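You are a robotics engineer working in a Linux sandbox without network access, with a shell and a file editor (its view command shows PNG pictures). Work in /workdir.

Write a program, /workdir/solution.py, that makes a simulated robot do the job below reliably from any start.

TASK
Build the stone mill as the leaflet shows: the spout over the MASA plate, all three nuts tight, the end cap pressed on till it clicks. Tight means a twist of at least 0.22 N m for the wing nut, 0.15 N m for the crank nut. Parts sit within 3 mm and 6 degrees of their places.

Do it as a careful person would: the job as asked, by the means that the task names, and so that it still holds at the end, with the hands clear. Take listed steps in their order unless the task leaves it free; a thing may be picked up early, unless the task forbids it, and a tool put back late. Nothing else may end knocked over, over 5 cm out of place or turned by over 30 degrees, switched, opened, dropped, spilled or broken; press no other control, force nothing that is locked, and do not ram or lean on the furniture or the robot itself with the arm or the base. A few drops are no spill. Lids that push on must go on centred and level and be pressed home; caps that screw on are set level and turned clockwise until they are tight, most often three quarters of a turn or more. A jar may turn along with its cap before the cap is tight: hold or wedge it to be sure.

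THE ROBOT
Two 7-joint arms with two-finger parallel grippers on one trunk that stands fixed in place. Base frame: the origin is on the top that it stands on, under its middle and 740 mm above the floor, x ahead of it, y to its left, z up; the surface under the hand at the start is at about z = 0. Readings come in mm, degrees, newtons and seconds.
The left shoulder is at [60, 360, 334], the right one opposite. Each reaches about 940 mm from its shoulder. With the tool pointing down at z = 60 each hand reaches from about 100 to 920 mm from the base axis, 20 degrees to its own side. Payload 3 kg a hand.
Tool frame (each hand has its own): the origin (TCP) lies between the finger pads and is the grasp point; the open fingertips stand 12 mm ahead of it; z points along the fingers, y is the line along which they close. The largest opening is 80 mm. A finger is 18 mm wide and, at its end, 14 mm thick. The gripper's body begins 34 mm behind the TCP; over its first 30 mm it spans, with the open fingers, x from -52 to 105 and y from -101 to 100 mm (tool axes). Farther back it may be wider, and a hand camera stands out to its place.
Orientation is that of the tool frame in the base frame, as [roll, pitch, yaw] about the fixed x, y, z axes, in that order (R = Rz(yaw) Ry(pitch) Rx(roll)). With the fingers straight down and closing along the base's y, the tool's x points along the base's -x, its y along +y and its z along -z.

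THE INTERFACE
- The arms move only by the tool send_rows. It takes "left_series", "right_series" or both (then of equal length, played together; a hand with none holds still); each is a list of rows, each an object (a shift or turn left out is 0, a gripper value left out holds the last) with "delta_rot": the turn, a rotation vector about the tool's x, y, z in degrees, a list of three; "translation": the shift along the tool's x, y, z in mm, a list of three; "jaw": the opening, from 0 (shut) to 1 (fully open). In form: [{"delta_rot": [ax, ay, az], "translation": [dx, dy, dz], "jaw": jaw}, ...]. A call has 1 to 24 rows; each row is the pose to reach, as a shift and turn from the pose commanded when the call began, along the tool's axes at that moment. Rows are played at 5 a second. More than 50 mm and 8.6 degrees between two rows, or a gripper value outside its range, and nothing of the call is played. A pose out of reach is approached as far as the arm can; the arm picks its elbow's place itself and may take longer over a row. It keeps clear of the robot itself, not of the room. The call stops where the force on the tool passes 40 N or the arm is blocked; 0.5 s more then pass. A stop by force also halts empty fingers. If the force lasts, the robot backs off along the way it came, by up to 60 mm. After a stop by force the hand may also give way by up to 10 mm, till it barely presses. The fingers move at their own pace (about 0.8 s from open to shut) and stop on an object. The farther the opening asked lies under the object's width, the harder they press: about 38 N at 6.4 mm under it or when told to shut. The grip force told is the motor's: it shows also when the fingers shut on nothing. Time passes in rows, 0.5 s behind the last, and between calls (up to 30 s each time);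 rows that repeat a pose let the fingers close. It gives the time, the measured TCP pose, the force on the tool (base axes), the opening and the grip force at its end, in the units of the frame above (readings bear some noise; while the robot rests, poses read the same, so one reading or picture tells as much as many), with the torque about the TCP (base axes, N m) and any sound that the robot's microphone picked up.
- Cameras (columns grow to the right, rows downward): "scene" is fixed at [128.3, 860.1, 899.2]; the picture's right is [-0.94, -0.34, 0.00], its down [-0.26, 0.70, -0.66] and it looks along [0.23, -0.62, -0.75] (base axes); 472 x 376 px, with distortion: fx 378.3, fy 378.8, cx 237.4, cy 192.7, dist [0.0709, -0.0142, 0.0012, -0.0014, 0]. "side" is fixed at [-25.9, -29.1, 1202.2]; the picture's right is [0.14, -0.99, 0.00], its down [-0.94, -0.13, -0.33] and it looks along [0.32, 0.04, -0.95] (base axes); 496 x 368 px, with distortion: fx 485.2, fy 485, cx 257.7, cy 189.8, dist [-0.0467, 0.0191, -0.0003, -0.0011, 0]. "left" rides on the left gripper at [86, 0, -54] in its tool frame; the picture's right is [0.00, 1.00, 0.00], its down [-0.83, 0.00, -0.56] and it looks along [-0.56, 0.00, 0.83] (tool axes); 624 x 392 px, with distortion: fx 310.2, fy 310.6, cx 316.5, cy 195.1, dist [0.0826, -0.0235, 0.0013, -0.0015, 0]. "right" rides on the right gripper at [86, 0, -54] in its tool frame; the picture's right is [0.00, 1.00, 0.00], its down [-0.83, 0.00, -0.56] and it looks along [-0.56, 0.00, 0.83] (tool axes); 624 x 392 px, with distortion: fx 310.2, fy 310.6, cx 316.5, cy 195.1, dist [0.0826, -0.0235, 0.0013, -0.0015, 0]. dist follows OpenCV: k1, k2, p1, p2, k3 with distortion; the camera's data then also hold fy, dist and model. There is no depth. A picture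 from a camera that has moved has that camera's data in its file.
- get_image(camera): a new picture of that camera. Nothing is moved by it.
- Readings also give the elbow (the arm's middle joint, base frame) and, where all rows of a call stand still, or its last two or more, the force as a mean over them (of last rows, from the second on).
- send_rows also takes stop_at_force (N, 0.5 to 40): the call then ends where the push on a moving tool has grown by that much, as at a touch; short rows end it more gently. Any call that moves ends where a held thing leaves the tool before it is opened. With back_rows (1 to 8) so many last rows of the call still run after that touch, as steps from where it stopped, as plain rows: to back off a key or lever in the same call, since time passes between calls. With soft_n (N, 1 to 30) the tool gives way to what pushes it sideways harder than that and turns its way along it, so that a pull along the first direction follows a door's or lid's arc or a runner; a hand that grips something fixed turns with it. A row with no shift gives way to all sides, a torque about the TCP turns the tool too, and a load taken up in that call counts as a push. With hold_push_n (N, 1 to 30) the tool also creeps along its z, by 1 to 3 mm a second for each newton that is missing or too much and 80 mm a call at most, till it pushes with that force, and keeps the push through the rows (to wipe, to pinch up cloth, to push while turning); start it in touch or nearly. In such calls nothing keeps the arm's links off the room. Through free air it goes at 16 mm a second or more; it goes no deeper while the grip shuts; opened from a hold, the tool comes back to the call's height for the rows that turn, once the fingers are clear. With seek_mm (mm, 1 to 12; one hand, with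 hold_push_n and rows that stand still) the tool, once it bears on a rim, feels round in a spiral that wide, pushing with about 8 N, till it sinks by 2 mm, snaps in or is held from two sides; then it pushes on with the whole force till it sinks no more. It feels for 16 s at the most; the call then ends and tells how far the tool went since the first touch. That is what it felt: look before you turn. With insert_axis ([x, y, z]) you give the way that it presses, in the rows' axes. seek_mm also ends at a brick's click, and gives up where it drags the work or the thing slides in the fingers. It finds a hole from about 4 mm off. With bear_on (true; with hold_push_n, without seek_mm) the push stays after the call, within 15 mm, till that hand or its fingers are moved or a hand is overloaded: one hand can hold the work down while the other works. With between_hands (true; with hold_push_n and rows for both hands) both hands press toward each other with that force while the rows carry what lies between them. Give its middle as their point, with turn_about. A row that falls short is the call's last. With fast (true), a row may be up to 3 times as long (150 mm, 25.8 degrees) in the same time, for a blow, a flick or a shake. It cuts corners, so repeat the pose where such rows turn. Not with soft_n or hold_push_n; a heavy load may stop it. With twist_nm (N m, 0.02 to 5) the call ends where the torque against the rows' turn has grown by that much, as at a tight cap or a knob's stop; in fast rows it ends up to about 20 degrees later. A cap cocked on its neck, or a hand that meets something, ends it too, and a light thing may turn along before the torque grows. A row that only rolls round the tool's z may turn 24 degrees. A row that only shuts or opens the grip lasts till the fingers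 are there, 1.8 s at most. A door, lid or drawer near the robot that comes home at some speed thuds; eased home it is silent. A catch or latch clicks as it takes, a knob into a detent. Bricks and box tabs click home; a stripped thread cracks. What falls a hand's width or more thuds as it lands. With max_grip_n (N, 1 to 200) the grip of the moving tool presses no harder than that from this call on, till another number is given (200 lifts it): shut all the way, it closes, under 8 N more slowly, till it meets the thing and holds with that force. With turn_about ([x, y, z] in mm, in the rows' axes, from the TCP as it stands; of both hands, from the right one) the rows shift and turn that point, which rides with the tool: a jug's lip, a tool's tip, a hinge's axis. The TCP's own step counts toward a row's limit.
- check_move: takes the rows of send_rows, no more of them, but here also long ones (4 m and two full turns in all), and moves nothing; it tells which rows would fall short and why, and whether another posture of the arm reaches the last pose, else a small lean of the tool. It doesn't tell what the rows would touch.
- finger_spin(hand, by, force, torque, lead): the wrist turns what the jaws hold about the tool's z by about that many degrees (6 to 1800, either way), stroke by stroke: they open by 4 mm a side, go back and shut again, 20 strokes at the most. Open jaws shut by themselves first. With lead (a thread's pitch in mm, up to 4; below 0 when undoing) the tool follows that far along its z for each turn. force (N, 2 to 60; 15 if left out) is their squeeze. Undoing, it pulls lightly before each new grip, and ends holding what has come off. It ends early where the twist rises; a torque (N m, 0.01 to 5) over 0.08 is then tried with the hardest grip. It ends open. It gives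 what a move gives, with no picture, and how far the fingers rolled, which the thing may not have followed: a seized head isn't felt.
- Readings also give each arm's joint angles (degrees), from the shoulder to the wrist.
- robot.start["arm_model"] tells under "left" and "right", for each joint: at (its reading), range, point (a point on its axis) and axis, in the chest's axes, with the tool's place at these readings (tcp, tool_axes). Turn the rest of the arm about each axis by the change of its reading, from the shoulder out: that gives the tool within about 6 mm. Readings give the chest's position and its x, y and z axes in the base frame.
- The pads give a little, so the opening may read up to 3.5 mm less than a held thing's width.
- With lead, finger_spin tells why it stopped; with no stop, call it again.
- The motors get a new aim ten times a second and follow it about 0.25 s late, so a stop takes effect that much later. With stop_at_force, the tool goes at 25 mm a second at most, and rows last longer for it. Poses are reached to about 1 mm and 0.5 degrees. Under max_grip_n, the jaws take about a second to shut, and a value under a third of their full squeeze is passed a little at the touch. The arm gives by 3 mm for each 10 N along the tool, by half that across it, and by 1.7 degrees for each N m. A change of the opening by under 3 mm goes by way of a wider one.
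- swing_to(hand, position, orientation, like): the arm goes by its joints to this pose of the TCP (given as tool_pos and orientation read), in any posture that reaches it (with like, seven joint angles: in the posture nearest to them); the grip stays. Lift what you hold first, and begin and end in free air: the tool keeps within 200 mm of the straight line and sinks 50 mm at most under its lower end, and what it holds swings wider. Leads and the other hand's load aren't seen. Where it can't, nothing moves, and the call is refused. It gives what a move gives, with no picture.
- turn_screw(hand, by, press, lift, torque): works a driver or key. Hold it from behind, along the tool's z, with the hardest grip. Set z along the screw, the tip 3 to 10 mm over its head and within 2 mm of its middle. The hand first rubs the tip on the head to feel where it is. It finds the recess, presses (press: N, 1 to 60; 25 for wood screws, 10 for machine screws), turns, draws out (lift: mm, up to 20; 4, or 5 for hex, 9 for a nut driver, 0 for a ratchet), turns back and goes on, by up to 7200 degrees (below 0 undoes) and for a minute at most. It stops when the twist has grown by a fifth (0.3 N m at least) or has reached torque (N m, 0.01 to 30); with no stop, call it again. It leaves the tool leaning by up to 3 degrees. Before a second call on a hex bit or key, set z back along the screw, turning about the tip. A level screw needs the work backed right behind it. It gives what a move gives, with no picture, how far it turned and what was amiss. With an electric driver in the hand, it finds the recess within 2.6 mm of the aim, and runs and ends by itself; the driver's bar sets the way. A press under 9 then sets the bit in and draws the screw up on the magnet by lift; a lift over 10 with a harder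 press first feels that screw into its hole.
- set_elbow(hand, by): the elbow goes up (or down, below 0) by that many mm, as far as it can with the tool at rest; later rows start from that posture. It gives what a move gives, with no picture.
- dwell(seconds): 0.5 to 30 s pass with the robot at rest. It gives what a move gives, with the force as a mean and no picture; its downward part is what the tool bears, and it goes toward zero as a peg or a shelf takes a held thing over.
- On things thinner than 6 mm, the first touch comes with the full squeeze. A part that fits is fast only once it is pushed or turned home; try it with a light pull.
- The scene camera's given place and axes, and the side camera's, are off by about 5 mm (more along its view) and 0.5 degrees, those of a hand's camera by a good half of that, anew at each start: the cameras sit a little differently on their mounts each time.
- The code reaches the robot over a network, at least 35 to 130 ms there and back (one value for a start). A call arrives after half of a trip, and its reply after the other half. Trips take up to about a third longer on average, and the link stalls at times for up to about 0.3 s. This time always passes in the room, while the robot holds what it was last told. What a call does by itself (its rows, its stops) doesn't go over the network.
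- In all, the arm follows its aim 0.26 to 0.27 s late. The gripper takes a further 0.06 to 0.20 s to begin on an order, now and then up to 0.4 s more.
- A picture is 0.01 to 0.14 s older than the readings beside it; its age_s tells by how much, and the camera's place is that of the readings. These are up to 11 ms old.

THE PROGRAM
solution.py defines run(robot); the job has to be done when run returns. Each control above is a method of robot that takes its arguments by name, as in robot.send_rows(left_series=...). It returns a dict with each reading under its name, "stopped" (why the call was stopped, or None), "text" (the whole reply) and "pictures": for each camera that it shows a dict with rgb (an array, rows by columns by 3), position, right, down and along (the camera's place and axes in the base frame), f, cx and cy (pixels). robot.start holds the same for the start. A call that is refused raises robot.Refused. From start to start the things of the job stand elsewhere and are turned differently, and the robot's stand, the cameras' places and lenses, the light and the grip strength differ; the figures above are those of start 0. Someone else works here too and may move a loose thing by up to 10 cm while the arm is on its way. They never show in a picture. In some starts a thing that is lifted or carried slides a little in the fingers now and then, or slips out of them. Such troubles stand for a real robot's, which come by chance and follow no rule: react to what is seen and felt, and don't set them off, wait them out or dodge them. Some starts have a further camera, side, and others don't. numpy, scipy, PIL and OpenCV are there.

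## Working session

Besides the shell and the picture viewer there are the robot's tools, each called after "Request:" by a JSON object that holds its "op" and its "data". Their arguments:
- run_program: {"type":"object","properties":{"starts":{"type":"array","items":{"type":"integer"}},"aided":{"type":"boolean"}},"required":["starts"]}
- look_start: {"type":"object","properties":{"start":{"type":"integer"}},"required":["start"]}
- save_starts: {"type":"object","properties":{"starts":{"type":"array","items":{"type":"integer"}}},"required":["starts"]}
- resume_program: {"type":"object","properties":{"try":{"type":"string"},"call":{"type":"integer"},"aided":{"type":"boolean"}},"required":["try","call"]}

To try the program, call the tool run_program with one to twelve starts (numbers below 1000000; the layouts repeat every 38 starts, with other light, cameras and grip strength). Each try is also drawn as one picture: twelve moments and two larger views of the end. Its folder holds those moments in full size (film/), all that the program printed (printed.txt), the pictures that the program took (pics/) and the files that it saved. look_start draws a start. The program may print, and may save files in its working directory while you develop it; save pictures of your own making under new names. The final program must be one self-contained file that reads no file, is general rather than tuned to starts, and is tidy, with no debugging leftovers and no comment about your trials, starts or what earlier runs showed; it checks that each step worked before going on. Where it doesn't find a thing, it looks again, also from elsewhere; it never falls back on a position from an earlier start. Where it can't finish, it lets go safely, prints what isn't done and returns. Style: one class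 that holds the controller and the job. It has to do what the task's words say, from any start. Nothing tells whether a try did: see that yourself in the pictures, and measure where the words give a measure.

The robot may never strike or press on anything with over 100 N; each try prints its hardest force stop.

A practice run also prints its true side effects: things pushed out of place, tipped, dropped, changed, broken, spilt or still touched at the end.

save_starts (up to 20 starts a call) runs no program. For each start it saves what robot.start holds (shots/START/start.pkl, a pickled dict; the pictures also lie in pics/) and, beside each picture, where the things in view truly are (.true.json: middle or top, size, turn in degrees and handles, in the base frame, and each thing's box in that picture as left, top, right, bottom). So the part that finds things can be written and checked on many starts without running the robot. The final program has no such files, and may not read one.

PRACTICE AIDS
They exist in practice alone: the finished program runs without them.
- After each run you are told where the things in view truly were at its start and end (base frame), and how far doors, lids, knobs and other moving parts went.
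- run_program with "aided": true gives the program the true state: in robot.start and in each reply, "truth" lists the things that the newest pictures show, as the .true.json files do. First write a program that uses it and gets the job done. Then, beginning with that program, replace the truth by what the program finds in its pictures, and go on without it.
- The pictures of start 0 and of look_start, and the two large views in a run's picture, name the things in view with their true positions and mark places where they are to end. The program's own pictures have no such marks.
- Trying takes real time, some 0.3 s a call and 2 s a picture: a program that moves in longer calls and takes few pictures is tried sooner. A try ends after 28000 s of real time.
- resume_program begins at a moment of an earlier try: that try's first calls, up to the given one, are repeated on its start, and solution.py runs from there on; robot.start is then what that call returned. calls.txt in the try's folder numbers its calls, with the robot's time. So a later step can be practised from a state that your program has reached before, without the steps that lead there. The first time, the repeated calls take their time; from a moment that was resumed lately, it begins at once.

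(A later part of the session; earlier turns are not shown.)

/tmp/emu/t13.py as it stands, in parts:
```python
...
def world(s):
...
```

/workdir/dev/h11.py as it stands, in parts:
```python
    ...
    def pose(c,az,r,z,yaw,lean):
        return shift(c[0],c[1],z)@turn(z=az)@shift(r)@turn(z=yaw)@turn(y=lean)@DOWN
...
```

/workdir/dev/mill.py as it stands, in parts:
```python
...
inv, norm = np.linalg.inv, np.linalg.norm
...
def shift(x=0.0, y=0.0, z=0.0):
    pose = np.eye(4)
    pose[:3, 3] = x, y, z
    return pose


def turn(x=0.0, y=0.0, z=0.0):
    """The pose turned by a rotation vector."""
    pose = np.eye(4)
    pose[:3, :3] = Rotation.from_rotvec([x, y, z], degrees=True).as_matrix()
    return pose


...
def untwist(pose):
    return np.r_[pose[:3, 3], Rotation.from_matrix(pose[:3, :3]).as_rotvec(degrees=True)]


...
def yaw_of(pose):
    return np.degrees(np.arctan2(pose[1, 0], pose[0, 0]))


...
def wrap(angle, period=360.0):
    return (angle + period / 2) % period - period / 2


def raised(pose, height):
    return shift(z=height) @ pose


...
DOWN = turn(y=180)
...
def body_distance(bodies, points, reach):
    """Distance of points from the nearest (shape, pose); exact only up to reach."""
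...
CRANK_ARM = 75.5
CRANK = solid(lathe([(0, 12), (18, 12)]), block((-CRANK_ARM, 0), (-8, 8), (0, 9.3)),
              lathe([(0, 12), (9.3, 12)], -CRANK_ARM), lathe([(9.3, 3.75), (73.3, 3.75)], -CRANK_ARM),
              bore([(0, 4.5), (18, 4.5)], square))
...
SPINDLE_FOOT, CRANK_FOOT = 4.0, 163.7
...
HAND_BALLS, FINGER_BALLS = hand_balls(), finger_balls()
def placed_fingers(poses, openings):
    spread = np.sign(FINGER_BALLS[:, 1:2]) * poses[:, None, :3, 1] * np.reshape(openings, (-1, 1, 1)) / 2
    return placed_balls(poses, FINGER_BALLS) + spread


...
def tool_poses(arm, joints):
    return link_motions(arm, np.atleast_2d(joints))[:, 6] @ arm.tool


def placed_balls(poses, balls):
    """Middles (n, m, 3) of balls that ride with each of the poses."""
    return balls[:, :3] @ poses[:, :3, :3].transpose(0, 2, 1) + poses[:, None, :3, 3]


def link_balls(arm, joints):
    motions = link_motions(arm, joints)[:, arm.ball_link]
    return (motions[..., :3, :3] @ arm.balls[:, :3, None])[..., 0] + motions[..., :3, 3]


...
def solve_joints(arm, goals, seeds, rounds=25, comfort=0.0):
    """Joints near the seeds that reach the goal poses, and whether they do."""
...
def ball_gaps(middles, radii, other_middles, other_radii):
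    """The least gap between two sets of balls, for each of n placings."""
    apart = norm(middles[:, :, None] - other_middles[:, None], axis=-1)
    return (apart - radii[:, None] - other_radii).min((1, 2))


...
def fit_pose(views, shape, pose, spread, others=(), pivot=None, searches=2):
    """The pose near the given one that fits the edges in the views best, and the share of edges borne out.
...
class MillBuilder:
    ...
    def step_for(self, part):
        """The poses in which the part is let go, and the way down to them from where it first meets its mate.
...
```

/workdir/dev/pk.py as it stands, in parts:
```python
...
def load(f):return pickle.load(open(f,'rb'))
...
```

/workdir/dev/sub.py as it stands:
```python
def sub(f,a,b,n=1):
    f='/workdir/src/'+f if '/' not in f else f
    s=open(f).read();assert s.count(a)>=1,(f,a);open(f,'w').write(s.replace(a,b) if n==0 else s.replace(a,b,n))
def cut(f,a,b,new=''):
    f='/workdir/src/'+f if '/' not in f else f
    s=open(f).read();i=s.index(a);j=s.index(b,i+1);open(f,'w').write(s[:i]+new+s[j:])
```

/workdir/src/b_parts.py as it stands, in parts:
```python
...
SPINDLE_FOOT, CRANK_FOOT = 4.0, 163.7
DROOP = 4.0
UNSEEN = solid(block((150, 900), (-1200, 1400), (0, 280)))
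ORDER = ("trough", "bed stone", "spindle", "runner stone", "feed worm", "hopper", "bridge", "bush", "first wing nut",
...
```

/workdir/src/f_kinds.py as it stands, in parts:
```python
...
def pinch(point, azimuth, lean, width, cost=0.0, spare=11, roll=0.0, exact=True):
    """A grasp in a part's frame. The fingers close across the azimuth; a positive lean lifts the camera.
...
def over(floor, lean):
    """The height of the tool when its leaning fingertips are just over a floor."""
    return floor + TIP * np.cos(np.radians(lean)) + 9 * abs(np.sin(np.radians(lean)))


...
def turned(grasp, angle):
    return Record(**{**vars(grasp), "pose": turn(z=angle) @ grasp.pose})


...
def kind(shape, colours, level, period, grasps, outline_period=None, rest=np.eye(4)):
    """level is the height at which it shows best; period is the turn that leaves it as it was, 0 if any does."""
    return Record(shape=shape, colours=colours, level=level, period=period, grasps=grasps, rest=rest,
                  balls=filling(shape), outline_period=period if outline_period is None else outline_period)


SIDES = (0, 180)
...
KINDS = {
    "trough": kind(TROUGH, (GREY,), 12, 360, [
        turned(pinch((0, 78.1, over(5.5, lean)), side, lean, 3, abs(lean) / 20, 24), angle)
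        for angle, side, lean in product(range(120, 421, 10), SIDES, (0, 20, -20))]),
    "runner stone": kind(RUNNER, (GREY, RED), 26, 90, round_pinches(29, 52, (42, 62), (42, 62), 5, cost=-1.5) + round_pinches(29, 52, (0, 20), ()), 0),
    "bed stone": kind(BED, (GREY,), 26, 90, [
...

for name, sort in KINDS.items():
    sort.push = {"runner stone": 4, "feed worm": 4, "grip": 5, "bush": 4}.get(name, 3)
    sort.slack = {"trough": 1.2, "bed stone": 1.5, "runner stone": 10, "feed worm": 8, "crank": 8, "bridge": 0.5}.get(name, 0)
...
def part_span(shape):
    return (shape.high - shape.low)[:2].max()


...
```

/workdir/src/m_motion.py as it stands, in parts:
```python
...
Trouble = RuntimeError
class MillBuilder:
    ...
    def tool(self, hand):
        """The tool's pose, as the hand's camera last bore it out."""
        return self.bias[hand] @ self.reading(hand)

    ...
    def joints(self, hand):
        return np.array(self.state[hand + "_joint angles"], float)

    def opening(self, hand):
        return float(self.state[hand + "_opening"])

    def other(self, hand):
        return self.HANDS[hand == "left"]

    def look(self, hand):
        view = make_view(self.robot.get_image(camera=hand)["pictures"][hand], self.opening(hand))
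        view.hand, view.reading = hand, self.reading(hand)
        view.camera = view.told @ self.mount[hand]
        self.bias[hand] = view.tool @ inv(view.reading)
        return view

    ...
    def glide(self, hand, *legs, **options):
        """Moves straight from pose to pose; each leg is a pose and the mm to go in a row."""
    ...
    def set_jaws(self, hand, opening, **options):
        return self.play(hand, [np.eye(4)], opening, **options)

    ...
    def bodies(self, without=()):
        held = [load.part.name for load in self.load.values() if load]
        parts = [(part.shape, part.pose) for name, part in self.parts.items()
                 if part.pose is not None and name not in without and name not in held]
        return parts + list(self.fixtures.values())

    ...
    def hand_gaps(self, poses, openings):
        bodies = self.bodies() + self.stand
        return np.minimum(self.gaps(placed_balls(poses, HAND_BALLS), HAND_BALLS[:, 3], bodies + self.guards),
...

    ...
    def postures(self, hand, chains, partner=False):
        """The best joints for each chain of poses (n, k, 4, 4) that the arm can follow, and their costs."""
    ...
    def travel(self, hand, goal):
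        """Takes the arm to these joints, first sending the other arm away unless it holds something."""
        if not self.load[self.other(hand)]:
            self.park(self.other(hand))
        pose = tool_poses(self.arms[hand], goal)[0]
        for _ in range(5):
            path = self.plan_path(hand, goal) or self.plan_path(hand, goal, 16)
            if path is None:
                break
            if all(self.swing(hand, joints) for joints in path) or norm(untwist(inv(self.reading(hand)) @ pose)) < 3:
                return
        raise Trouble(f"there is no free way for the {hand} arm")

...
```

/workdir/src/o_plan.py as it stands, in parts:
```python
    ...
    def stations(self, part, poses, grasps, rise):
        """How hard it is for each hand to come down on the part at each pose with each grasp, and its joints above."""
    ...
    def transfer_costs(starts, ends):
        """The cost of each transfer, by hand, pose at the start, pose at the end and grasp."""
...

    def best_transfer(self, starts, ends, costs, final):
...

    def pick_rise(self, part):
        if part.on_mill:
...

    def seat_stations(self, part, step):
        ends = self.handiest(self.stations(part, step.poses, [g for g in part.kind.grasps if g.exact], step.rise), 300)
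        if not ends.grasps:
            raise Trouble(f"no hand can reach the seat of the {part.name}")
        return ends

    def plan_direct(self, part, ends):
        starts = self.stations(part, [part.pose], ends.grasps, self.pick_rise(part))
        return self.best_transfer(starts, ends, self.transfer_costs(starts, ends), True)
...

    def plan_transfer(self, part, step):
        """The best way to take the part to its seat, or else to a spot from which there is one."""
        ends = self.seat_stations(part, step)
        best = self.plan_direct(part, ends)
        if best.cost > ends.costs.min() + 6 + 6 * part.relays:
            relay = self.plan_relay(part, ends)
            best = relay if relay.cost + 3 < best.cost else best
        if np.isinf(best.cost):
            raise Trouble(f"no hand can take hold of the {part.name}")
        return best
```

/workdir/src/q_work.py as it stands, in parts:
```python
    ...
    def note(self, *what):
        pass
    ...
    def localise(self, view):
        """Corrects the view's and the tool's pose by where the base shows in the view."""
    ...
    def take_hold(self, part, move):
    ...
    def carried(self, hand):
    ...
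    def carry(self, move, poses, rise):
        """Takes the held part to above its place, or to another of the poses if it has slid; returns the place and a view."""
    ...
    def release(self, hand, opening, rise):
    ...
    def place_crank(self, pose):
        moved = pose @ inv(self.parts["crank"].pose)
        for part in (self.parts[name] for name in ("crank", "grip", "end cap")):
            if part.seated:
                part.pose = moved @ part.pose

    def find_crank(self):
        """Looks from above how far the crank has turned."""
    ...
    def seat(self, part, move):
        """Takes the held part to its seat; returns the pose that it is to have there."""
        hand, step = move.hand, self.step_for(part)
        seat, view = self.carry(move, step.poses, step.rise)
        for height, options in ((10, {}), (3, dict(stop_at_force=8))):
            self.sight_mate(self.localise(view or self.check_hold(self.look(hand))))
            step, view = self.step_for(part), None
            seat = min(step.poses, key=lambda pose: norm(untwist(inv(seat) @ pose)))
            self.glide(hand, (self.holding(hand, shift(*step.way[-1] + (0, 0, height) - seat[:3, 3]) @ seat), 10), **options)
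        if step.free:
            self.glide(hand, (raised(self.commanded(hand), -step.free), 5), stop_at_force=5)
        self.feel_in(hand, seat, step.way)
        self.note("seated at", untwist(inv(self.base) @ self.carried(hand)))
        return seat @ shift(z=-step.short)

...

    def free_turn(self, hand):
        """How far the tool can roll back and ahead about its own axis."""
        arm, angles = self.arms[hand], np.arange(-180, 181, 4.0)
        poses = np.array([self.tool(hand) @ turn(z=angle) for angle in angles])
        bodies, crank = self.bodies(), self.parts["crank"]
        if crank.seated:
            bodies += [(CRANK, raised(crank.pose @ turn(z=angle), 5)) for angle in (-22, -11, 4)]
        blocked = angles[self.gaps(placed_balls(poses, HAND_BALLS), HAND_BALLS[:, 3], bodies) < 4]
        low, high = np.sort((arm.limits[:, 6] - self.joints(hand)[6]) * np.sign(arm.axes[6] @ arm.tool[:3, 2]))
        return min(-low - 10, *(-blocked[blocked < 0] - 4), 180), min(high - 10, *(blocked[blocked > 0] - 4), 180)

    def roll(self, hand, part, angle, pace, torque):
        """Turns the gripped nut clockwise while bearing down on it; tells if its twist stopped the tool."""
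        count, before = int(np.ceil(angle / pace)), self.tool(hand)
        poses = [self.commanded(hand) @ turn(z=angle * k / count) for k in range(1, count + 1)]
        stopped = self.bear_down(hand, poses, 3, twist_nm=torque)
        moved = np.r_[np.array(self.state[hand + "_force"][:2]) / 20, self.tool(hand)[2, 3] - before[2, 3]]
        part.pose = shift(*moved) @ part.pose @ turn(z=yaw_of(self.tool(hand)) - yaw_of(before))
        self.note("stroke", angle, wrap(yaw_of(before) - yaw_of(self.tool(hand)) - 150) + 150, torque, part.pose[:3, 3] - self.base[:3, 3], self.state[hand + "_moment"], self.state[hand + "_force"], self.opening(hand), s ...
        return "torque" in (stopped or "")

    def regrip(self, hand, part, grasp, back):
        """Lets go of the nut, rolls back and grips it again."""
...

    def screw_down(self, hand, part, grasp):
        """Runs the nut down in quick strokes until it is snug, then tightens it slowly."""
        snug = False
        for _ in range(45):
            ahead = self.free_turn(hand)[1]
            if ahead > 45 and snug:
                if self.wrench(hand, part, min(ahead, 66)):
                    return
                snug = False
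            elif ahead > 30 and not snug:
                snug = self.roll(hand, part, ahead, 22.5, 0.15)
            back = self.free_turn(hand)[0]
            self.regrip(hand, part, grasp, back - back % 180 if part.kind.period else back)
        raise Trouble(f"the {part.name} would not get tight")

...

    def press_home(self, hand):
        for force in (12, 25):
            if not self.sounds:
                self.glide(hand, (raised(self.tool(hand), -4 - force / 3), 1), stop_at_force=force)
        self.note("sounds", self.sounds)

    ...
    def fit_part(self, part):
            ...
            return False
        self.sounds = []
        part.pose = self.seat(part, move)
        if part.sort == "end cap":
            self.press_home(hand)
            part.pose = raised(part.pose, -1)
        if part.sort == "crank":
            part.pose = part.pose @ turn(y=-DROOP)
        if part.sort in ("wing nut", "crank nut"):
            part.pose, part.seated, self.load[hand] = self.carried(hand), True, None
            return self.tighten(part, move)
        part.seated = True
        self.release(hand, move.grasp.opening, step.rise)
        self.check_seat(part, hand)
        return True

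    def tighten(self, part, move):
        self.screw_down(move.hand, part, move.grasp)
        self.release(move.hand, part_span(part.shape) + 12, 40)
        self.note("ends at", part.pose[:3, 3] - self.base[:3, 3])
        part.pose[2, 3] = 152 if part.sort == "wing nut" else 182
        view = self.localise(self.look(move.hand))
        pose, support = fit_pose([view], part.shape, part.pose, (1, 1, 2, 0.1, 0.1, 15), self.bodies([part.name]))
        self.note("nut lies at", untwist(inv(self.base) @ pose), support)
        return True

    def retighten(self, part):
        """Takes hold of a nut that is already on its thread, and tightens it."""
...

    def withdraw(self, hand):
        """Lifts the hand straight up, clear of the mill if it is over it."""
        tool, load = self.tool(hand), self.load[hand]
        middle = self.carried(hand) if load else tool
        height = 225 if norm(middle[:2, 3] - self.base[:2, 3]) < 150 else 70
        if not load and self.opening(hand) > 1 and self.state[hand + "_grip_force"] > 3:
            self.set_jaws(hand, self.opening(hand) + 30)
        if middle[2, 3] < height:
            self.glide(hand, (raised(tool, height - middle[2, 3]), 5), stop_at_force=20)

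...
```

```bash
cd /workdir && grep -n "#5[12][0-9] \|#53[0-5] " runs/025_start1/log.txt | cut -c1-260 | head -30
```

```text
19:  #510 1032.8 send_ l n5 [ -0.   -0.1 -60. ][ 0. -0.  0.]  -> [123.5, -7.1, 77.0] [180.0, 0.1, 0.8] F[0.0, -0.3, 0.3] M[-0.02, -0.01, -0.02] o25.4 g24.2  stops so far: 5, the hardest at 40 N
20:  #511 1036.8 swing l like[ 57.5  -4.   19.  135.3 -11.1  50.4 -54.1] q[ 56.5  -3.9  20.1 135.1 -11.   50.7 -54.2] -> [194.5, -107.8, 254.6] [176.6, -9.4, 42.4] F[-0.1, 0.3, -0.8] M[0.0, 0.01, 0.0] o25.4 g24.1  stops so far: 5, the hardest at 40 N
21:  #512 1038.4 swing l like[ 78.5 -15.    0.  115.    0.   80.  -31.2] q[ 75.7 -15.1   2.4 115.1   0.5  80.1 -31.8] -> [155.5, -107.8, 467.8] [179.9, -0.2, 70.2] F[0.0, -0.8, -0.6] M[0.0, 0.05, -0.01] o25.4 g23.6  stops so far: 5, the hardest at 40 N
22:  #513 1040.0 swing l like[ 49.6 -11.2   2.9 145.7   0.8  45.5 -30.6] q[ 50.7 -11.1   1.7 145.6   0.3  45.7 -30.3] -> [328.3, 12.6, 242.0] [-180.0, -0.3, 97.5] F[-0.1, -0.1, 0.1] M[0.0, -0.01, 0.02] o25.4 g24.4  stops so far: 5, the hardest at 40 N
23:  #514 1040.9 swing l like[ 47.4 -10.9   2.9 148.2   0.8  42.6 -30.5] q[ 49.5 -10.9   0.6 148.3   0.6  42.5 -30.5] -> [335.3, 29.6, 225.8] [-179.8, 0.2, 99.9] F[-1.0, -0.3, -0.3] M[0.02, 0.03, -0.01] o25.4 g23.9  stops so far: 5, the hardest at 40 N
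24:  #515 look left crank nut-carry
29:  #516 1042.7 send_ l n1 [-1.3 -1.4  6.4][ 0.2 -0.3  0.3]  -> [333.7, 29.1, 219.8] [-179.7, 0.4, 99.5] F[-0.1, 0.4, -0.9] M[-0.02, 0.0, -0.03] o25.4 g24.0  stops so far: 5, the hardest at 40 N
30:  #517 look left crank nut-seat
35:  #518 1044.4 send_ l n1 [0.  0.7 6.8][-0.2  0.1 -0.1] {'stop_at_force': 8} -> [334.8, 28.5, 212.9] [-179.7, 0.3, 99.5] F[0.4, -0.7, -1.3] M[0.0, 0.02, -0.01] o25.4 g24.3  stops so far: 5, the hardest at 40 N
36:  #519 1046.8 send_ l n9 [-0. -0.  0.][-0.  0. -0.] {'hold_push_n': 3, 'insert_axis': [0.002072841598771246, -0.0006616332894493835, 0.9999976327817467]} -> [334.8, 28.4, 212.0] [-180.0, -0.1, 99.5] F[0.3, 0.2, 1.9] M[0.0, 0.0, -0.01] o25.4 g23.4  stops so 
38:  #520 1050.1 send_ l n13 [-0. -0.  0.][0. 0. 0.] {'hold_push_n': 3, 'insert_axis': [0.002072841598771205, -0.0006616332894493794, 0.9999976327817459]} -> [334.5, 28.3, 209.3] [-180.0, -0.1, 99.5] F[0.5, 1.4, -0.9] M[-0.02, -0.01, -0.01] o25.4 g24.7  stops 
40:  #521 1051.9 send_ l n6 [-0. -0.  0.][0. 0. 0.] {'hold_push_n': 3, 'insert_axis': [0.002072841598771205, -0.0006616332894493794, 0.9999976327817459]} -> [334.6, 27.7, 205.9] [179.9, 0.0, 99.5] F[0.4, -1.2, 2.7] M[0.02, -0.06, -0.02] o25.4 g24.3  stops so f
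43:  #522 1053.8 send_ l n4 [ 0. -0.  0.][ 0.  0. 80.] {'hold_push_n': 3, 'insert_axis': [0.002072841598771205, -0.0006616332894493794, 0.9999976327817459], 'twist_nm': 0.15} -> [334.6, 27.7, 205.7] [-179.7, 0.0, 19.8] F[-0.2, 0.7, 0.9] M[0.1, 0.1, 0.01] o25.4
45:  #523 1055.8 send_ l n3 [ 0.4 -0.1  0.7][ 0.  -0.1 -0. ]  -> [334.5, 28.0, 204.8] [179.6, 0.0, 19.9] F[-0.1, -0.6, 0.2] M[0.02, 0.02, -0.02] o25.4 g24.5  stops so far: 5, the hardest at 40 N
46:  #524 1057.7 send_ l n3 [ 0. -0. -0.][-0.  0.  0.]  -> [334.4, 28.0, 204.8] [179.7, 0.0, 19.9] F[0.7, 0.7, -0.7] M[0.04, 0.03, 0.02] o25.4 g23.6  stops so far: 5, the hardest at 40 N
47:  #525 1059.5 send_ l n3 [-0.  0.  0.][-0.  0.  0.]  -> [334.4, 28.0, 204.8] [179.7, 0.0, 19.9] F[-0.6, 0.5, -0.1] M[0.03, 0.01, -0.01] o25.4 g24.3  stops so far: 5, the hardest at 40 N
48:  #526 1061.2 send_ l n3 [0. 0. 0.][-0.  0.  0.]  -> [334.7, 27.9, 204.7] [179.7, 0.0, 19.4] F[0.8, 0.0, 0.2] M[-0.03, 0.0, 0.0] o25.4 g23.9  stops so far: 5, the hardest at 40 N
49:  #527 1063.0 send_ l n3 [0. 0. 0.][-0.  0.  0.]  -> [334.7, 27.9, 204.6] [179.7, 0.0, 19.4] F[-0.8, -0.9, 0.5] M[0.0, 0.0, -0.03] o25.4 g24.7  stops so far: 5, the hardest at 40 N
50:  #528 1064.8 send_ l n3 [0. 0. 0.][-0.  0.  0.]  -> [334.6, 27.9, 204.6] [179.8, 0.0, 19.9] F[0.5, -0.2, -0.1] M[-0.01, -0.01, -0.02] o25.4 g23.6  stops so far: 5, the hardest at 40 N
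51:  #529 1066.6 send_ l n3 [0. 0. 0.][-0.  0.  0.]  -> [334.6, 27.9, 204.6] [179.8, 0.0, 19.6] F[-0.5, -0.4, 0.4] M[0.01, -0.01, 0.01] o25.4 g23.9  stops so far: 5, the hardest at 40 N
52:  #530 1068.5 send_ l n3 [0. 0. 0.][-0.  0.  0.]  -> [334.6, 27.9, 204.5] [179.8, 0.0, 19.6] F[0.4, -0.4, 0.2] M[0.02, 0.01, 0.0] o25.4 g24.1  stops so far: 5, the hardest at 40 N
53:  #531 1070.5 send_ l n3 [0. 0. 0.][-0.  0.  0.]  -> [334.6, 27.9, 204.5] [179.8, 0.0, 19.6] F[0.0, -0.4, -0.2] M[0.03, 0.01, 0.01] o25.4 g23.9  stops so far: 5, the hardest at 40 N
54:  #532 1072.5 send_ l n3 [0. 0. 0.][-0.  0.  0.]  -> [334.6, 27.9, 204.4] [179.8, 0.0, 19.6] F[-0.5, -0.4, -0.3] M[-0.02, 0.0, 0.0] o25.4 g23.8  stops so far: 5, the hardest at 40 N
55:  #533 1074.6 send_ l n3 [0. 0. 0.][-0.  0.  0.]  -> [334.7, 27.9, 205.2] [179.8, 0.0, 19.6] F[-0.2, -0.3, 0.1] M[0.0, 0.0, 0.01] o25.4 g23.8  stops so far: 5, the hardest at 40 N
56:  #534 1076.9 send_ l n3 [0. 0. 0.][-0.  0.  0.]  -> [334.7, 27.9, 205.1] [179.8, 0.0, 19.6] F[0.0, 0.5, -0.5] M[-0.02, 0.02, 0.02] o25.4 g24.1  stops so far: 5, the hardest at 40 N
57:  #535 1079.0 send_ l n3 [0. 0. 0.][-0.  0.  0.]  -> [334.7, 27.9, 205.1] [179.8, 0.0, 19.6] F[0.7, -0.1, -0.1] M[0.0, 0.02, -0.01] o25.4 g23.9  stops so far: 5, the hardest at 40 N
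```

```bash
cd /workdir && ls start0/pics; ls runs/025_start1 | head -50; ls runs/025_start1/film
```

```text
000_left.json
000_left.png
000_right.json
000_right.png
000_scene.json
000_scene.png
000_side.json
000_side.png
calls.txt
ck_cranknut.pkl
ck_endcap.pkl
ck_grip.pkl
ck_trouble1.pkl
ck_trouble2.pkl
film
film.png
log.txt
pics
printed.txt
solution.py
v504_cranknut-come_down.pkl
v506_cranknut-come_down.pkl
v509_cranknut-pick.pkl
v515_cranknut-carry.pkl
v517_cranknut-seat.pkl
v572_cranknut-look_from_above.pkl
v578_cranknut-come_down.pkl
v581_cranknut-come_down.pkl
v625_cranknut-tl.pkl
v628_cranknut-tl.pkl
v635_cranknut-tl.pkl
v642_cranknut-tl.pkl
v649_cranknut-tl.pkl
v656_cranknut-tl.pkl
v659_cranknut-tighten.pkl
v661_grip-look_from_above.pkl
v667_grip-come_down.pkl
v669_grip-come_down.pkl
v672_grip-pick.pkl
v677_grip-carry.pkl
v679_grip-seat.pkl
v686_grip-check_seat.pkl
v688_endcap-look_from_above.pkl
v694_endcap-look_from_above.pkl
v703_endcap-come_down.pkl
v705_endcap-come_down.pkl
v708_endcap-pick.pkl
v716_endcap-carry.pkl
v718_endcap-seat.pkl
v725_endcap-check_seat.pkl
00_1014s.png
01_1068s.png
02_1068s.png
03_1125s.png
04_1186s.png
05_1250s.png
06_1250s.png
07_1316s.png
08_1395s.png
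09_1469s.png
10_1469s.png
11_1506s.png
```

```bash
cd /workdir && cat dev/t13.py | head -40; cat dev/t39.py; cat dev/t29.py; cat dev/t35.py; cat dev/build.py dev/mk.sh
```

```text
from dv import *
NM={'masa trough':'trough','mill spindle':'spindle','corn hopper':'hopper','mill bridge':'bridge','bearing bush':'bush','mill crank':'crank','crank grip':'grip'}
ORDER=['trough','bed stone','spindle','runner stone','feed worm','hopper','bridge','bush','first wing nut','second wing nut','crank','crank nut','grip','end cap']
def world(s):
    b=MillBuilder(Record(start=pickle.load(open(f'/workdir/shots/{s}/start.pkl','rb'))))
    T={t['name']:t for t in truth(s)};sp=T['mill spindle']['centre']
    d=T.get('narrow divider')
    if d:bx,by=d['centre'][0]-30,d['centre'][1]+506
    else:bx,by={1:(335,30),5:(335,30),17:(385,80),23:(385,180),28:(385,180),29:(385,-20),31:(385,380)}[s]
    b.base=shift(bx,by);b.wall=bx+360;b.fixtures['base']=(BASE,b.base)
    L=T.get('stone mill leaflet');b.fixtures['leaflet']=(LEAFLET,shift(*L['centre'][:2])@turn(z=L['yaw']+90) if L else shift(bx+250,by))
    b.fixtures['div']=(solid(block((-96,96),(-55,2),(0,88)),lathe([(0,102),(52,60)],190,-194),lathe([(0,90),(58,60)],-60,-179)),shift(bx+30,by-506))
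    for n,sh,P in tposes(s):
        n=NM.get(n,n)
        if n=='wing nut':n='second wing nut' if b.parts['first wing nut'].pose is not None else 'first wing nut'
        b.parts[n]=b.new_part(n);b.parts[n].pose=P
    for k,p in enumerate(b.missing()):p.pose=shift(bx-60,by+560-40*k)@p.kind.rest;print(s,'missing',p.name)
    for h in b.HANDS:b.state[h+'_joint angles']=[-65,-15,0,115,0,80,-45]
    return b
if __name__=='__main__':
  for s in map(int,sys.argv[1:]):
    b=world(s);o=[];t0=time.time()
    p=b.parts['spindle'];t=time.time();tr=b.plan_relay(p,b.seat_stations(p,b.step_for(p)));o.append(f'pre {tr.cost:.0f} {time.time()-t:.0f}s')
    if np.isfinite(tr.cost):p.pose=tr.pose
    for n in ORDER:
        if n not in b.parts:o.append(n+':none');continue
        p=b.parts[n];st=b.step_for(p);t=time.time();txt=''
        try:
            for k in range(3):
                tr=b.plan_transfer(p,st);T=tr.pose@tr.grasp.pose
                lean=np.degrees(np.arcsin(T[2,0])) if tilt_of(T@DOWN)<89 else 90*np.sign(T[2,0])
                txt+=f"{'>' if k else ''}{tr.hand[0]}{lean:.0f}{'b' if T[0,2]<-.3 and abs(lean)>40 else ''}({tr.cost:.0f})"
                p.pose=tr.pose
                if tr.final:break
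                p.relays+=1
        except Trouble as e:txt+='FAIL '+str(e)[:16];p.pose=st.poses[0]
        p.pose=raised(p.pose,-st.short);p.seated=True;o.append(f'{n.replace(" stone","").replace(" ","")[:7]} {txt}'+(f' {time.time()-t:.0f}s' if time.time()-t>8 else ''))
    print(s,b.base[:2,3].astype(int),f'{time.time()-t0:.0f}s',' | '.join(o),flush=True)
from t13 import *
done=set()
for s in map(int,sys.argv[1:]):
    b=world(s);k=tuple(b.base[:2,3])
    if k in done:continue
    done.add(k)
    for p in list(b.parts.values())[:12]:
        st=b.step_for(p);p.pose=raised(st.poses[0],-st.short-7*('nut' in p.name));p.seated=True
    out={}
    for yaw in range(0,360,30):
        b.parts['crank'].pose=raised(b.base,CRANK_FOOT)@turn(z=yaw)
        for n in('grip','end cap'):b.parts[n].seated=False;b.parts[n].pose=None
        for n in('grip','end cap'):
            p=b.parts[n];st=b.step_for(p)
            for leans in([(0,),(0,20,-20)] if n=='end cap' else [(0,20,-20)]):
                G=round_pinches(2 if n=='end cap' else 28,19 if n=='end cap' else 26,leans,leans,30)
                out.setdefault((n,len(leans)),[]).append(b.least_cost(b.stations(p,st.poses[:1],G,st.rise)))
            p.pose=st.poses[0];p.seated=True
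    print(s,k);[print('   ',n,np.round(v,1)) for n,v in out.items()]
# offline emulation of the whole job: planning + paths
from t13 import *
class Emu(MillBuilder):
    def note(self,*a):pass
    def go(self,hand,q):
        o=self.other(hand);self.state[o+'_joint angles']=[-65,-15,0,115,0,80,-45];t=time.time()
        for k in range(3):
            if self.plan_path(hand,q) or self.plan_path(hand,q,16):break
            self.out.append('NOWAY')
        if time.time()-t>12:self.out.append(f'path{time.time()-t:.0f}s')
        self.state[hand+'_joint angles']=q
    def pick(self,part,move):
        self.state[move.hand+'_opening']=move.grasp.opening;self.go(move.hand,move.pick_joints)
        self.state[move.hand+'_opening']=move.grasp.width;self.load[move.hand]=Record(part=part,pose=inv(move.grasp.pose))
        T=move.pose@move.grasp.pose;lean=np.degrees(np.arcsin(np.clip(T[2,0],-1,1)))
        if move.cost>6 or not move.final:self.out.append(f"{part.name.replace(' ','')[:7]}{'' if move.final else '>'}{move.hand[0]}{lean:.0f}({move.cost:.0f})")
    def put_down(self,part,move):
        self.go(move.hand,move.place_joints);self.load[move.hand]=None;part.pose=move.pose;part.relays+=1
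    def persist(self,part,work):
        try:
            for _ in range(5):
                if work(part):return
            raise Trouble('loop')
        except Trouble as e:
            self.out.append(f'FAIL[{part.name} @{(apply(part.pose,part.shape.middle)-self.base[:3,3])[:2].round().tolist()} {str(e)[:18]}]');self.failed(part)
    def failed(self,part):
        st=self.step_for(part);part.pose=raised(st.poses[0],-st.short);part.seated=True
    def fit_part(self,part):
        if part.sort=='bridge' and self.hold_cost(part)>12:
            m=self.plan_rake(part);self.out.append(f'RAKE{m.cost:.0f}');self.state[m.hand+'_opening']=61;self.go(m.hand,m.pick_joints);part.pose=m.pose;return False
        st=self.step_for(part);move=self.plan_transfer(part,st);self.pick(part,move);self.put_down(part,move)
        if move.final:part.pose=raised(move.pose,-st.short-8*('wing' in part.name));part.seated=True
        return move.final
def emu(s):
    b=world(s);b.__class__=Emu;b.out=[];return b
if __name__=='__main__':
    for s in map(int,sys.argv[1:]):
        b=emu(s);t0=time.time();b.make_room();b.out.append('|')
        for p in b.parts.values():b.persist(p,b.fit_part)
        print(s,b.base[:2,3].astype(int),f'{time.time()-t0:.0f}s',' '.join(b.out),flush=True)
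from t13 import *
b=world(1);d=pickle.load(open('/workdir/runs/023_start1/ck_trouble2.pkl','rb'))
for k in('base','parts','fixtures','wall','clutter'):setattr(b,k,d[k])
b.state.update(d['st'])
for p in b.parts.values():p.kind=KINDS[p.sort];p.shape=p.kind.shape
print(b.joints('left'),b.joints('right'),b.fixtures.keys())
p=b.parts['end cap'];mv=b.plan_transfer(p,b.step_for(p));print(mv.hand,mv.cost,mv.pick_joints.round(),b.travel_gaps(mv.hand,mv.pick_joints[None]))
for k in range(3):
    t=time.time();P=b.plan_path(mv.hand,mv.pick_joints);print(time.time()-t,P and np.c_[np.array(P),b.travel_gaps(mv.hand,np.array(P))].round())
import glob,sys
src=''.join(open(f).read() for f in sorted(glob.glob('/workdir/src/*.py')))
open('/workdir/dev/mill.py','w').write(src)
if len(sys.argv)>1:
    extra=open(sys.argv[1]).read() if sys.argv[1]!='final' else ''
    open('/workdir/solution.py','w').write(src+extra)
#!/bin/bash
cd /workdir; cat dev/hook_base.py $1 > dev/_h.py; python3 dev/build.py dev/_h.py; python3 -c "import solution"; date
```

```bash
cd /workdir/dev && export OMP_NUM_THREADS=1 OPENBLAS_NUM_THREADS=1 && cat > t40.py <<'E'
from t13 import *
def allballs(T,o):
    return np.concatenate([placed_balls(T,HAND_BALLS),placed_fingers(T,np.full(len(T),o))],1),np.r_[HAND_BALLS[:,3],FINGER_BALLS[:,3]]
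crank=shift(z=163.7)
for side in (0,180):
    print('nut side',side,'(0: camera toward pin)')
    for a in (45,50,54,58):
        N=np.array([shift(z=199)@turn(z=side)@DOWN@turn(z=k) for k in(-a,a)]);m,r=allballs(N,38)
        print('  pin gap',a,[round((body_distance([(CRANK,crank@turn(y=t))],m,100)-r).min(),1) for t in(0,-4)])
    N=np.array([shift(z=z)@turn(z=side)@DOWN@turn(z=k) for k in range(-50,51,25) for z in(199,215)]);m,r=allballs(N,38);m=m.reshape(1,-1,3);r=np.tile(r,len(N))
    for z in(22,36):
      for az,lean in[(180,l) for l in(45,60,75,90)]+[(0,-l) for l in(35,45,60,75,90)]:
        o=[]
        for sk in(0,20,40,60):
            F=(crank@pinch((-CRANK_ARM,0,z),az+sk,lean,8).pose)[None];fm,fr=allballs(F,36)
            o.append((round(ball_gaps(fm,fr,m,r)[0]),round((body_distance([(CRANK,crank)],fm,100)-fr).min())))
        print('  ',z,lean,o)
E
python3 t40.py
```

```text
nut side 0 (0: camera toward pin)
  pin gap 45 [np.float64(10.0), np.float64(9.8)]
  pin gap 50 [np.float64(10.0), np.float64(9.7)]
  pin gap 54 [np.float64(10.0), np.float64(9.7)]
  pin gap 58 [np.float64(10.0), np.float64(9.7)]
   22 45 [(-19, 6), (-15, 6), (-11, 4), (-27, -1)]
   22 60 [(-19, 7), (-18, 7), (-16, 3), (-14, 0)]
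   22 75 [(-3, 8), (-5, 7), (-6, 3), (-15, 2)]
   22 90 [(20, 8), (18, 8), (8, 4), (-1, 4)]
   22 -35 [(-11, 3), (-13, 3), (-22, 3), (-39, 0)]
   22 -45 [(-15, 4), (-15, 4), (-14, 4), (-27, -1)]
   22 -60 [(-5, 7), (-5, 7), (-5, 3), (-13, 0)]
   22 -75 [(9, 8), (7, 7), (3, 3), (0, 2)]
   22 -90 [(26, 8), (24, 8), (17, 4), (3, 4)]
   36 45 [(-10, 9), (-12, 9), (-19, 9), (-33, 9)]
   36 60 [(-5, 14), (-5, 14), (-8, 14), (-17, 14)]
   36 75 [(4, 14), (3, 14), (1, 14), (-6, 14)]
   36 90 [(21, 14), (19, 14), (11, 14), (2, 14)]
   36 -35 [(-9, 3), (-14, 3), (-28, 3), (-37, 3)]
   36 -45 [(-15, 9), (-16, 9), (-19, 9), (-33, 9)]
   36 -60 [(-14, 14), (-14, 14), (-12, 14), (-17, 14)]
   36 -75 [(3, 14), (3, 14), (-1, 14), (-10, 14)]
   36 -90 [(19, 14), (19, 14), (10, 14), (1, 14)]
nut side 180 (0: camera toward pin)
  pin gap 45 [np.float64(10.0), np.float64(9.8)]
  pin gap 50 [np.float64(10.0), np.float64(9.7)]
  pin gap 54 [np.float64(10.0), np.float64(9.7)]
  pin gap 58 [np.float64(10.0), np.float64(9.7)]
   22 45 [(-7, 6), (-9, 6), (-11, 4), (-27, -1)]
   22 60 [(11, 7), (10, 7), (3, 3), (-12, 0)]
   22 75 [(29, 8), (20, 7), (10, 3), (-2, 2)]
   22 90 [(34, 8), (26, 8), (17, 4), (5, 4)]
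   22 -35 [(3, 3), (-12, 3), (-22, 3), (-39, 0)]
   22 -45 [(10, 4), (-3, 4), (-11, 4), (-27, -1)]
   22 -60 [(21, 7), (11, 7), (3, 3), (-12, 0)]
   22 -75 [(32, 8), (22, 7), (16, 3), (4, 2)]
   22 -90 [(34, 8), (26, 8), (17, 4), (3, 4)]
   36 45 [(-9, 9), (-12, 9), (-19, 9), (-33, 9)]
   36 60 [(10, 14), (-1, 14), (-8, 14), (-17, 14)]
   36 75 [(24, 14), (10, 14), (5, 14), (-3, 14)]
   36 90 [(25, 14), (20, 14), (14, 14), (5, 14)]
   36 -35 [(-2, 3), (-13, 3), (-28, 3), (-37, 3)]
   36 -45 [(4, 9), (-8, 9), (-19, 9), (-33, 9)]
   36 -60 [(14, 14), (-1, 14), (-8, 14), (-17, 14)]
   36 -75 [(24, 14), (10, 14), (5, 14), (-3, 14)]
   36 -90 [(25, 14), (20, 14), (14, 14), (2, 14)]
```

```bash
cd /workdir && export OMP_NUM_THREADS=1 OPENBLAS_NUM_THREADS=1 && python3 - <<'E'
import sys
sys.path.insert(0,'dev'); from sub import *
sub('src/f_kinds.py','''
for name, sort in KINDS.items():''','''FORKS = [pinch((-CRANK_ARM, 0, 26), 180 * (lean > 0) + skew, lean, 7.6, abs(skew) / 40, 28)
         for lean, skew in product((60, 75, 90, -48, -60, -75, -90), (0, 20, -20, 40, -40))]
NUT_STROKE = 52

for name, sort in KINDS.items():''')
sub('src/o_plan.py','''    def plan_transfer(self, part, step):''','''    def plan_pair(self, crank):
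        """The best postures for one hand to turn the crank nut while the other forks the pin of a crank at this pose."""
        nut, grasp = raised(self.base, 182), pinch((0, 0, over(5, 0)), yaw_of(crank) - yaw_of(self.base), 0, 26)
        grasps = [turned(grasp, side) for side in SIDES]
        rolls = np.array([[raised(nut @ grasp.pose, 50)] + [nut @ grasp.pose @ turn(z=share * NUT_STROKE) for share in (0, 0.8, 0, -0.8)]
                          for grasp in grasps])
        lunges = np.array([[crank @ fork.pose @ shift(z=-back) for back in (70, 0)] for fork in FORKS])
        room = np.minimum(*(self.hand_gaps(lunges[:, k], FORKS[0].opening) for k in (0, 1)))
        best = Record(cost=np.inf)
        for hand, helper in (self.HANDS, self.HANDS[::-1]):
            above, turn_costs = self.postures(hand, rolls)
            behind, fork_costs = self.postures(helper, lunges)
            fork_costs = fork_costs + [fork.cost for fork in FORKS] + np.where(room > 6, 0, np.inf)
            for i, k in product(np.flatnonzero(turn_costs < np.inf), np.flatnonzero(fork_costs < np.inf)):
                turning = solve_joints(self.arms[hand], rolls[i], np.tile(above[i], (5, 1)), 8)[0]
                forking = solve_joints(self.arms[helper], lunges[k], np.tile(behind[k], (2, 1)), 8)[0]
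                gap = min(self.partner_gap(hand, turning, joints) for joints in forking)
                cost = turn_costs[i] + fork_costs[k] + (max(25 - gap, 0) / 10) ** 2
                if gap > 8 and cost < best.cost:
                    best = Record(hand=hand, helper=helper, grasp=grasps[i], pose=nut, pick_joints=above[i], fork=FORKS[k],
                                  fork_joints=behind[k], cost=cost)
        return best

    def partner_gap(self, hand, joints, other_joints):
        """The least gap between the arm at any of these joints and the other arm; their links are given more room."""
        sets = []
        for arm, some in ((self.arms[hand], joints), (self.arms[self.other(hand)], other_joints[None])):
            sets += [np.concatenate([link_balls(arm, some), placed_balls(tool_poses(arm, some), HAND_BALLS)], 1),
                     np.r_[arm.balls[:, 3] + 20, HAND_BALLS[:, 3]]]
        return ball_gaps(*sets).min()

    def plan_transfer(self, part, step):''')
E
python3 dev/build.py; cd dev; cat > t41.py <<'E'
from t13 import *
done=set()
for s in map(int,sys.argv[1:]):
    b=world(s);k=tuple(b.base[:2,3])
    for p in list(b.parts.values())[:10]:
        st=b.step_for(p);p.pose=raised(st.poses[0],-st.short-7*('nut' in p.name));p.seated=True
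    b.parts['crank'].pose=None;b.parts['crank nut'].pose=None
    o=[];t=time.time()
    for yaw in range(0,360,15):
        m=b.plan_pair(raised(b.base,CRANK_FOOT)@turn(z=yaw))
        o.append(f"{yaw}:-" if np.isinf(m.cost) else f"{yaw}:{m.hand[0]}{m.cost:.0f}")
    print(s,np.array(k,int),f'{(time.time()-t)/24:.1f}s',' '.join(o),flush=True)
E
python3 t41.py 9 22 1 10 12 16 & python3 t41.py 0 20 23 3 13; wait
```

```text
9 [335 -70] 3.0s 0:r6 15:- 30:- 45:l9 60:l7 75:l4 90:l2 105:l1 120:l1 135:l0 150:l0 165:l3 180:- 195:r2 210:r1 225:r1 240:r1 255:r1 270:r2 285:r4 300:r5 315:r5 330:l4 345:r4
0 [385  80] 3.4s 0:l2 15:l3 30:l4 45:r3 60:r3 75:l2 90:l1 105:l1 120:l1 135:l1 150:l1 165:l2 180:- 195:r3 210:r0 225:r0 240:r1 255:r1 270:r1 285:r3 300:r4 315:- 330:r6 345:r5
22 [335 -20] 2.7s 0:r4 15:r4 30:l4 45:l5 60:l6 75:l4 90:l2 105:l1 120:l1 135:l1 150:l0 165:l3 180:- 195:r3 210:r0 225:r1 240:r1 255:r1 270:r2 285:r3 300:r6 315:- 330:- 345:l6
20 [385 130] 3.2s 0:l4 15:l3 30:l2 45:l3 60:l3 75:l2 90:l2 105:l1 120:l1 135:l1 150:l1 165:l2 180:- 195:r3 210:r1 225:r1 240:r1 255:r1 270:r2 285:r3 300:r5 315:- 330:l4 345:-
1 [335  30] 2.6s 0:r7 15:l6 30:- 45:- 60:l6 75:l3 90:l2 105:l1 120:l1 135:l1 150:l1 165:l3 180:- 195:r3 210:r0 225:r0 240:r1 255:r1 270:r2 285:r4 300:r6 315:r5 330:r5 345:r5
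23 [385 180] 3.0s 0:l4 15:l3 30:l3 45:l4 60:l4 75:l3 90:l2 105:l2 120:l2 135:l2 150:l2 165:l3 180:- 195:r4 210:r2 225:r1 240:r1 255:r2 270:r2 285:r3 300:r5 315:- 330:- 345:l5
3 [385 380] 1.3s 0:- 15:- 30:- 45:l7 60:l8 75:l9 90:l7 105:l7 120:l6 135:l6 150:l7 165:l9 180:- 195:- 210:- 225:- 240:- 255:- 270:- 285:- 300:- 315:- 330:- 345:-
10 [ 385 -120] 3.2s 0:r3 15:r4 30:r4 45:- 60:l5 75:l3 90:l2 105:l1 120:l1 135:l1 150:l1 165:l3 180:- 195:r1 210:r1 225:r1 240:r1 255:r1 270:r2 285:r2 300:r3 315:r3 330:r3 345:r3
13 [385 480] 1.0s 0:- 15:- 30:- 45:- 60:- 75:l8 90:l5 105:l6 120:l6 135:l7 150:l8 165:- 180:- 195:- 210:- 225:- 240:- 255:- 270:- 285:- 300:- 315:- 330:- 345:-
12 [385 -20] 2.9s 0:r3 15:r4 30:r4 45:l5 60:r4 75:l3 90:l1 105:l1 120:l1 135:l0 150:l0 165:l3 180:- 195:r3 210:r0 225:r1 240:r1 255:r1 270:r2 285:r3 300:r4 315:l4 330:r4 345:r3
16 [385  30] 2.9s 0:l3 15:l3 30:l4 45:r3 60:l4 75:l3 90:l2 105:l1 120:l1 135:l1 150:l0 165:l3 180:- 195:r3 210:r0 225:r0 240:r1 255:r1 270:r1 285:r3 300:r4 315:l5 330:l4 345:l4
```

```bash
cd /workdir && export OMP_NUM_THREADS=1 OPENBLAS_NUM_THREADS=1 && python3 - <<'E'
import sys
sys.path.insert(0,'dev'); from sub import *
sub('src/f_kinds.py','pinch((-CRANK_ARM, 0, 26), 180','pinch((-CRANK_ARM, 0, 30), 180')
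sub('src/o_plan.py','np.where(room > 6, 0, np.inf)','np.where(room > 4, 0, np.inf)')
sub('src/o_plan.py','''        nut, grasp = raised(self.base, 182), pinch((0, 0, over(5, 0)), yaw_of(crank) - yaw_of(self.base), 0, 26)
        grasps = [turned(grasp, side) for side in SIDES]
''','''        nut = shift(*self.base[:2, 3], NUT_HOME["crank nut"]) @ turn(z=yaw_of(crank))
        grasps = [pinch((0, 0, over(5, 0)), side, 0, 26) for side in SIDES]
''')
sub('src/b_parts.py','DROOP = 4.0\n','NUT_HOME = {"wing nut": 152.0, "crank nut": 182.0}\nDROOP = 4.0\n')
sub('src/o_plan.py','''            raise Trouble(f"no hand can reach the seat of the {part.name}")
''','''            raise Trouble(f"no hand can reach the seat of the {part.name}")
        if part.sort == "crank":
            costs = np.array([max(self.plan_pair(pose @ turn(z=drift)).cost for drift in (-8, 3)) for pose in step.poses])
            ends.costs += 2 * (np.minimum(costs, 25) - min(costs.min(), 25))[:, None]
''')
sub('src/m_motion.py','''        if not self.load[self.other(hand)]:
            self.park''','''        if not (self.load[self.other(hand)] or self.gripping(self.other(hand))):
            self.park''')
sub('src/m_motion.py','''    def other(self, hand):''','''    def gripping(self, hand):
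        return self.opening(hand) > 1 and self.state[hand + "_grip_force"] > 3

    def other(self, hand):''')
q='src/q_work.py'
sub(q,'''not load and self.opening(hand) > 1 and self.state[hand + "_grip_force"] > 3:''','not load and self.gripping(hand):')
sub(q,'seat, view = self.carry(move, step.poses, step.rise)','seat, view = self.carry(move, [move.pose] if part.sort == "crank" else step.poses, step.rise)')
cut(q,'    def free_turn(self, hand):','    def roll(','''    def free_turn(self, hand, part):
        """How far the tool can roll back and ahead; over the crank nut its body has to stay clear of the pin."""
        arm, span, off = self.arms[hand], 180, 0
        if part.sort == "crank nut":
            span, off = NUT_STROKE, wrap(yaw_of(self.tool(hand)) - yaw_of(self.parts["crank"].pose), 180)
        low, high = np.sort((arm.limits[:, 6] - self.joints(hand)[6]) * np.sign(arm.axes[6] @ arm.tool[:3, 2]))
        return max(min(-low - 10, span - off), 0), min(high - 10, span + off)

''')
sub(q,'''        return "torque" in (stopped or "")

    def regrip''','''        return "torque" in (stopped or "") or self.state[hand + "_moment"][2] > 0.75 * torque

    def regrip''')
sub(q,'tells if its twist stopped the tool.','tells if its twist reached the torque.')
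cut(q,'    def screw_down(','    def press_home(','''    def screw_down(self, part, move, strokes):
        """Runs the gripped nut down in quick strokes until it is snug, then turns it slowly; tells if it got tight."""
        hand, snug = move.hand, False
        for _ in range(strokes):
            ahead = self.free_turn(hand, part)[1]
            if ahead > 45 and snug:
                if self.roll(hand, part, min(ahead, 66), 3, 0.4 if part.sort == "wing nut" else 0.32):
                    return True
                snug = False
            elif ahead > 25 and not snug:
                snug = self.roll(hand, part, ahead, 22.5, 0.15)
            back = self.free_turn(hand, part)[0]
            self.regrip(hand, part, move.grasp, back - back % 180 if part.kind.period else back)
        return False

    def tighten(self, part, move):
        tight = self.screw_down(part, move, 40)
        self.release(move.hand, part_span(part.shape) + 12, 40)
        if not tight:
            raise Trouble(f"the {part.name} would not get tight")

    def tighten_wing_nut(self, part):
        """Takes hold of a wing nut that is already on its thread, and tightens it."""
        spots = self.stations(part, [part.pose], [grasp for grasp in part.kind.grasps if grasp.exact], self.pick_rise(part))
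        move = self.best_transfer(spots, spots, self.transfer_costs(spots, spots), True)
        if np.isinf(move.cost):
            raise Trouble(f"no hand can get at the {part.name} to tighten it")
        self.take_hold(part, move)
        self.tighten(part, move)
        self.check_nut(part, move.hand)

    def tighten_crank_nut(self, part):
        """One hand tightens the nut while the other forks the crank's pin, so that the spindle can't turn along."""
        crank = self.parts["crank"].pose
        move = self.plan_pair(crank)
        self.note("pair", vars(move))
        if np.isinf(move.cost):
            raise Trouble("no hand can hold the crank while the other turns its nut")
        helper, fork = move.helper, move.fork
        part.pose = raised(move.pose, part.pose[2, 3] - move.pose[2, 3])
        self.take_hold(part, move)
        self.set_jaws(helper, fork.opening)
        self.travel(helper, move.fork_joints)
        try:
            self.glide(helper, (crank @ fork.pose @ shift(z=-70), 10), (crank @ fork.pose, 5), stop_at_force=5)
            self.set_jaws(helper, 0)
            if abs(self.opening(helper) - fork.width) > 3:
                raise Trouble("the fingers missed the crank's pin")
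            self.set_jaws(helper, fork.width + 4)
            self.tighten(part, move)
        finally:
            self.set_jaws(helper, fork.opening)
            self.glide(helper, (crank @ fork.pose @ shift(z=-70), 10))
        self.check_nut(part, move.hand)

    def check_nut(self, part, hand):
        """Looks whether the nut has gone all the way down."""
        view, home = self.localise(self.look(hand)), NUT_HOME[part.sort]
        fits = [fit_pose([view], part.shape, raised(part.pose, home + height - part.pose[2, 3]), (1, 1, 1.5, 0.1, 0.1, 15),
                         self.bodies([part.name])) for height in (0, 3.5, 7)]
        part.pose, support = max(fits, key=lambda fit: fit[1] * (1.3 if fit is fits[0] else 1))
        self.note("nut lies at", untwist(inv(self.base) @ part.pose), [fit[1] for fit in fits])
        if part.pose[2, 3] > home + 3:
            raise Trouble(f"the {part.name} has stuck on its thread")

''')
cut(q,'    def tighten(self, part, move):\n        self.screw_down(move.hand','    def withdraw(','')
sub(q,'''        if part.seated:
            return self.retighten(part)
''','''        if part.seated:
            (self.tighten_wing_nut if part.sort == "wing nut" else self.tighten_crank_nut)(part)
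            return True
''')
sub(q,'''        if part.sort in ("wing nut", "crank nut"):
            part.pose, part.seated, self.load[hand] = self.carried(hand), True, None
            return self.tighten(part, move)
''','''        if part.sort in NUT_HOME:
            part.pose, part.seated, self.load[hand] = self.carried(hand), True, None
        if part.sort == "wing nut":
            self.tighten(part, move)
            self.check_nut(part, hand)
            return True
        if part.sort == "crank nut":
            self.screw_down(part, move, 4)
            self.release(hand, move.grasp.opening, 40)
            return False
''')
E
python3 dev/build.py; python3 dev/undef.py; cat dev/sub.py; grep -n "def tighten\b\|def tighten(" src/q_work.py
```

```text
unknown attrs {'shape'}
def sub(f,a,b,n=1):
    f='/workdir/src/'+f if '/' not in f else f
    s=open(f).read();assert s.count(a)>=1,(f,a);open(f,'w').write(s.replace(a,b) if n==0 else s.replace(a,b,n))
def cut(f,a,b,new=''):
    f='/workdir/src/'+f if '/' not in f else f
    s=open(f).read();i=s.index(a);j=s.index(b,i+1);open(f,'w').write(s[:i]+new+s[j:])
296:    def tighten(self, part, move):
```

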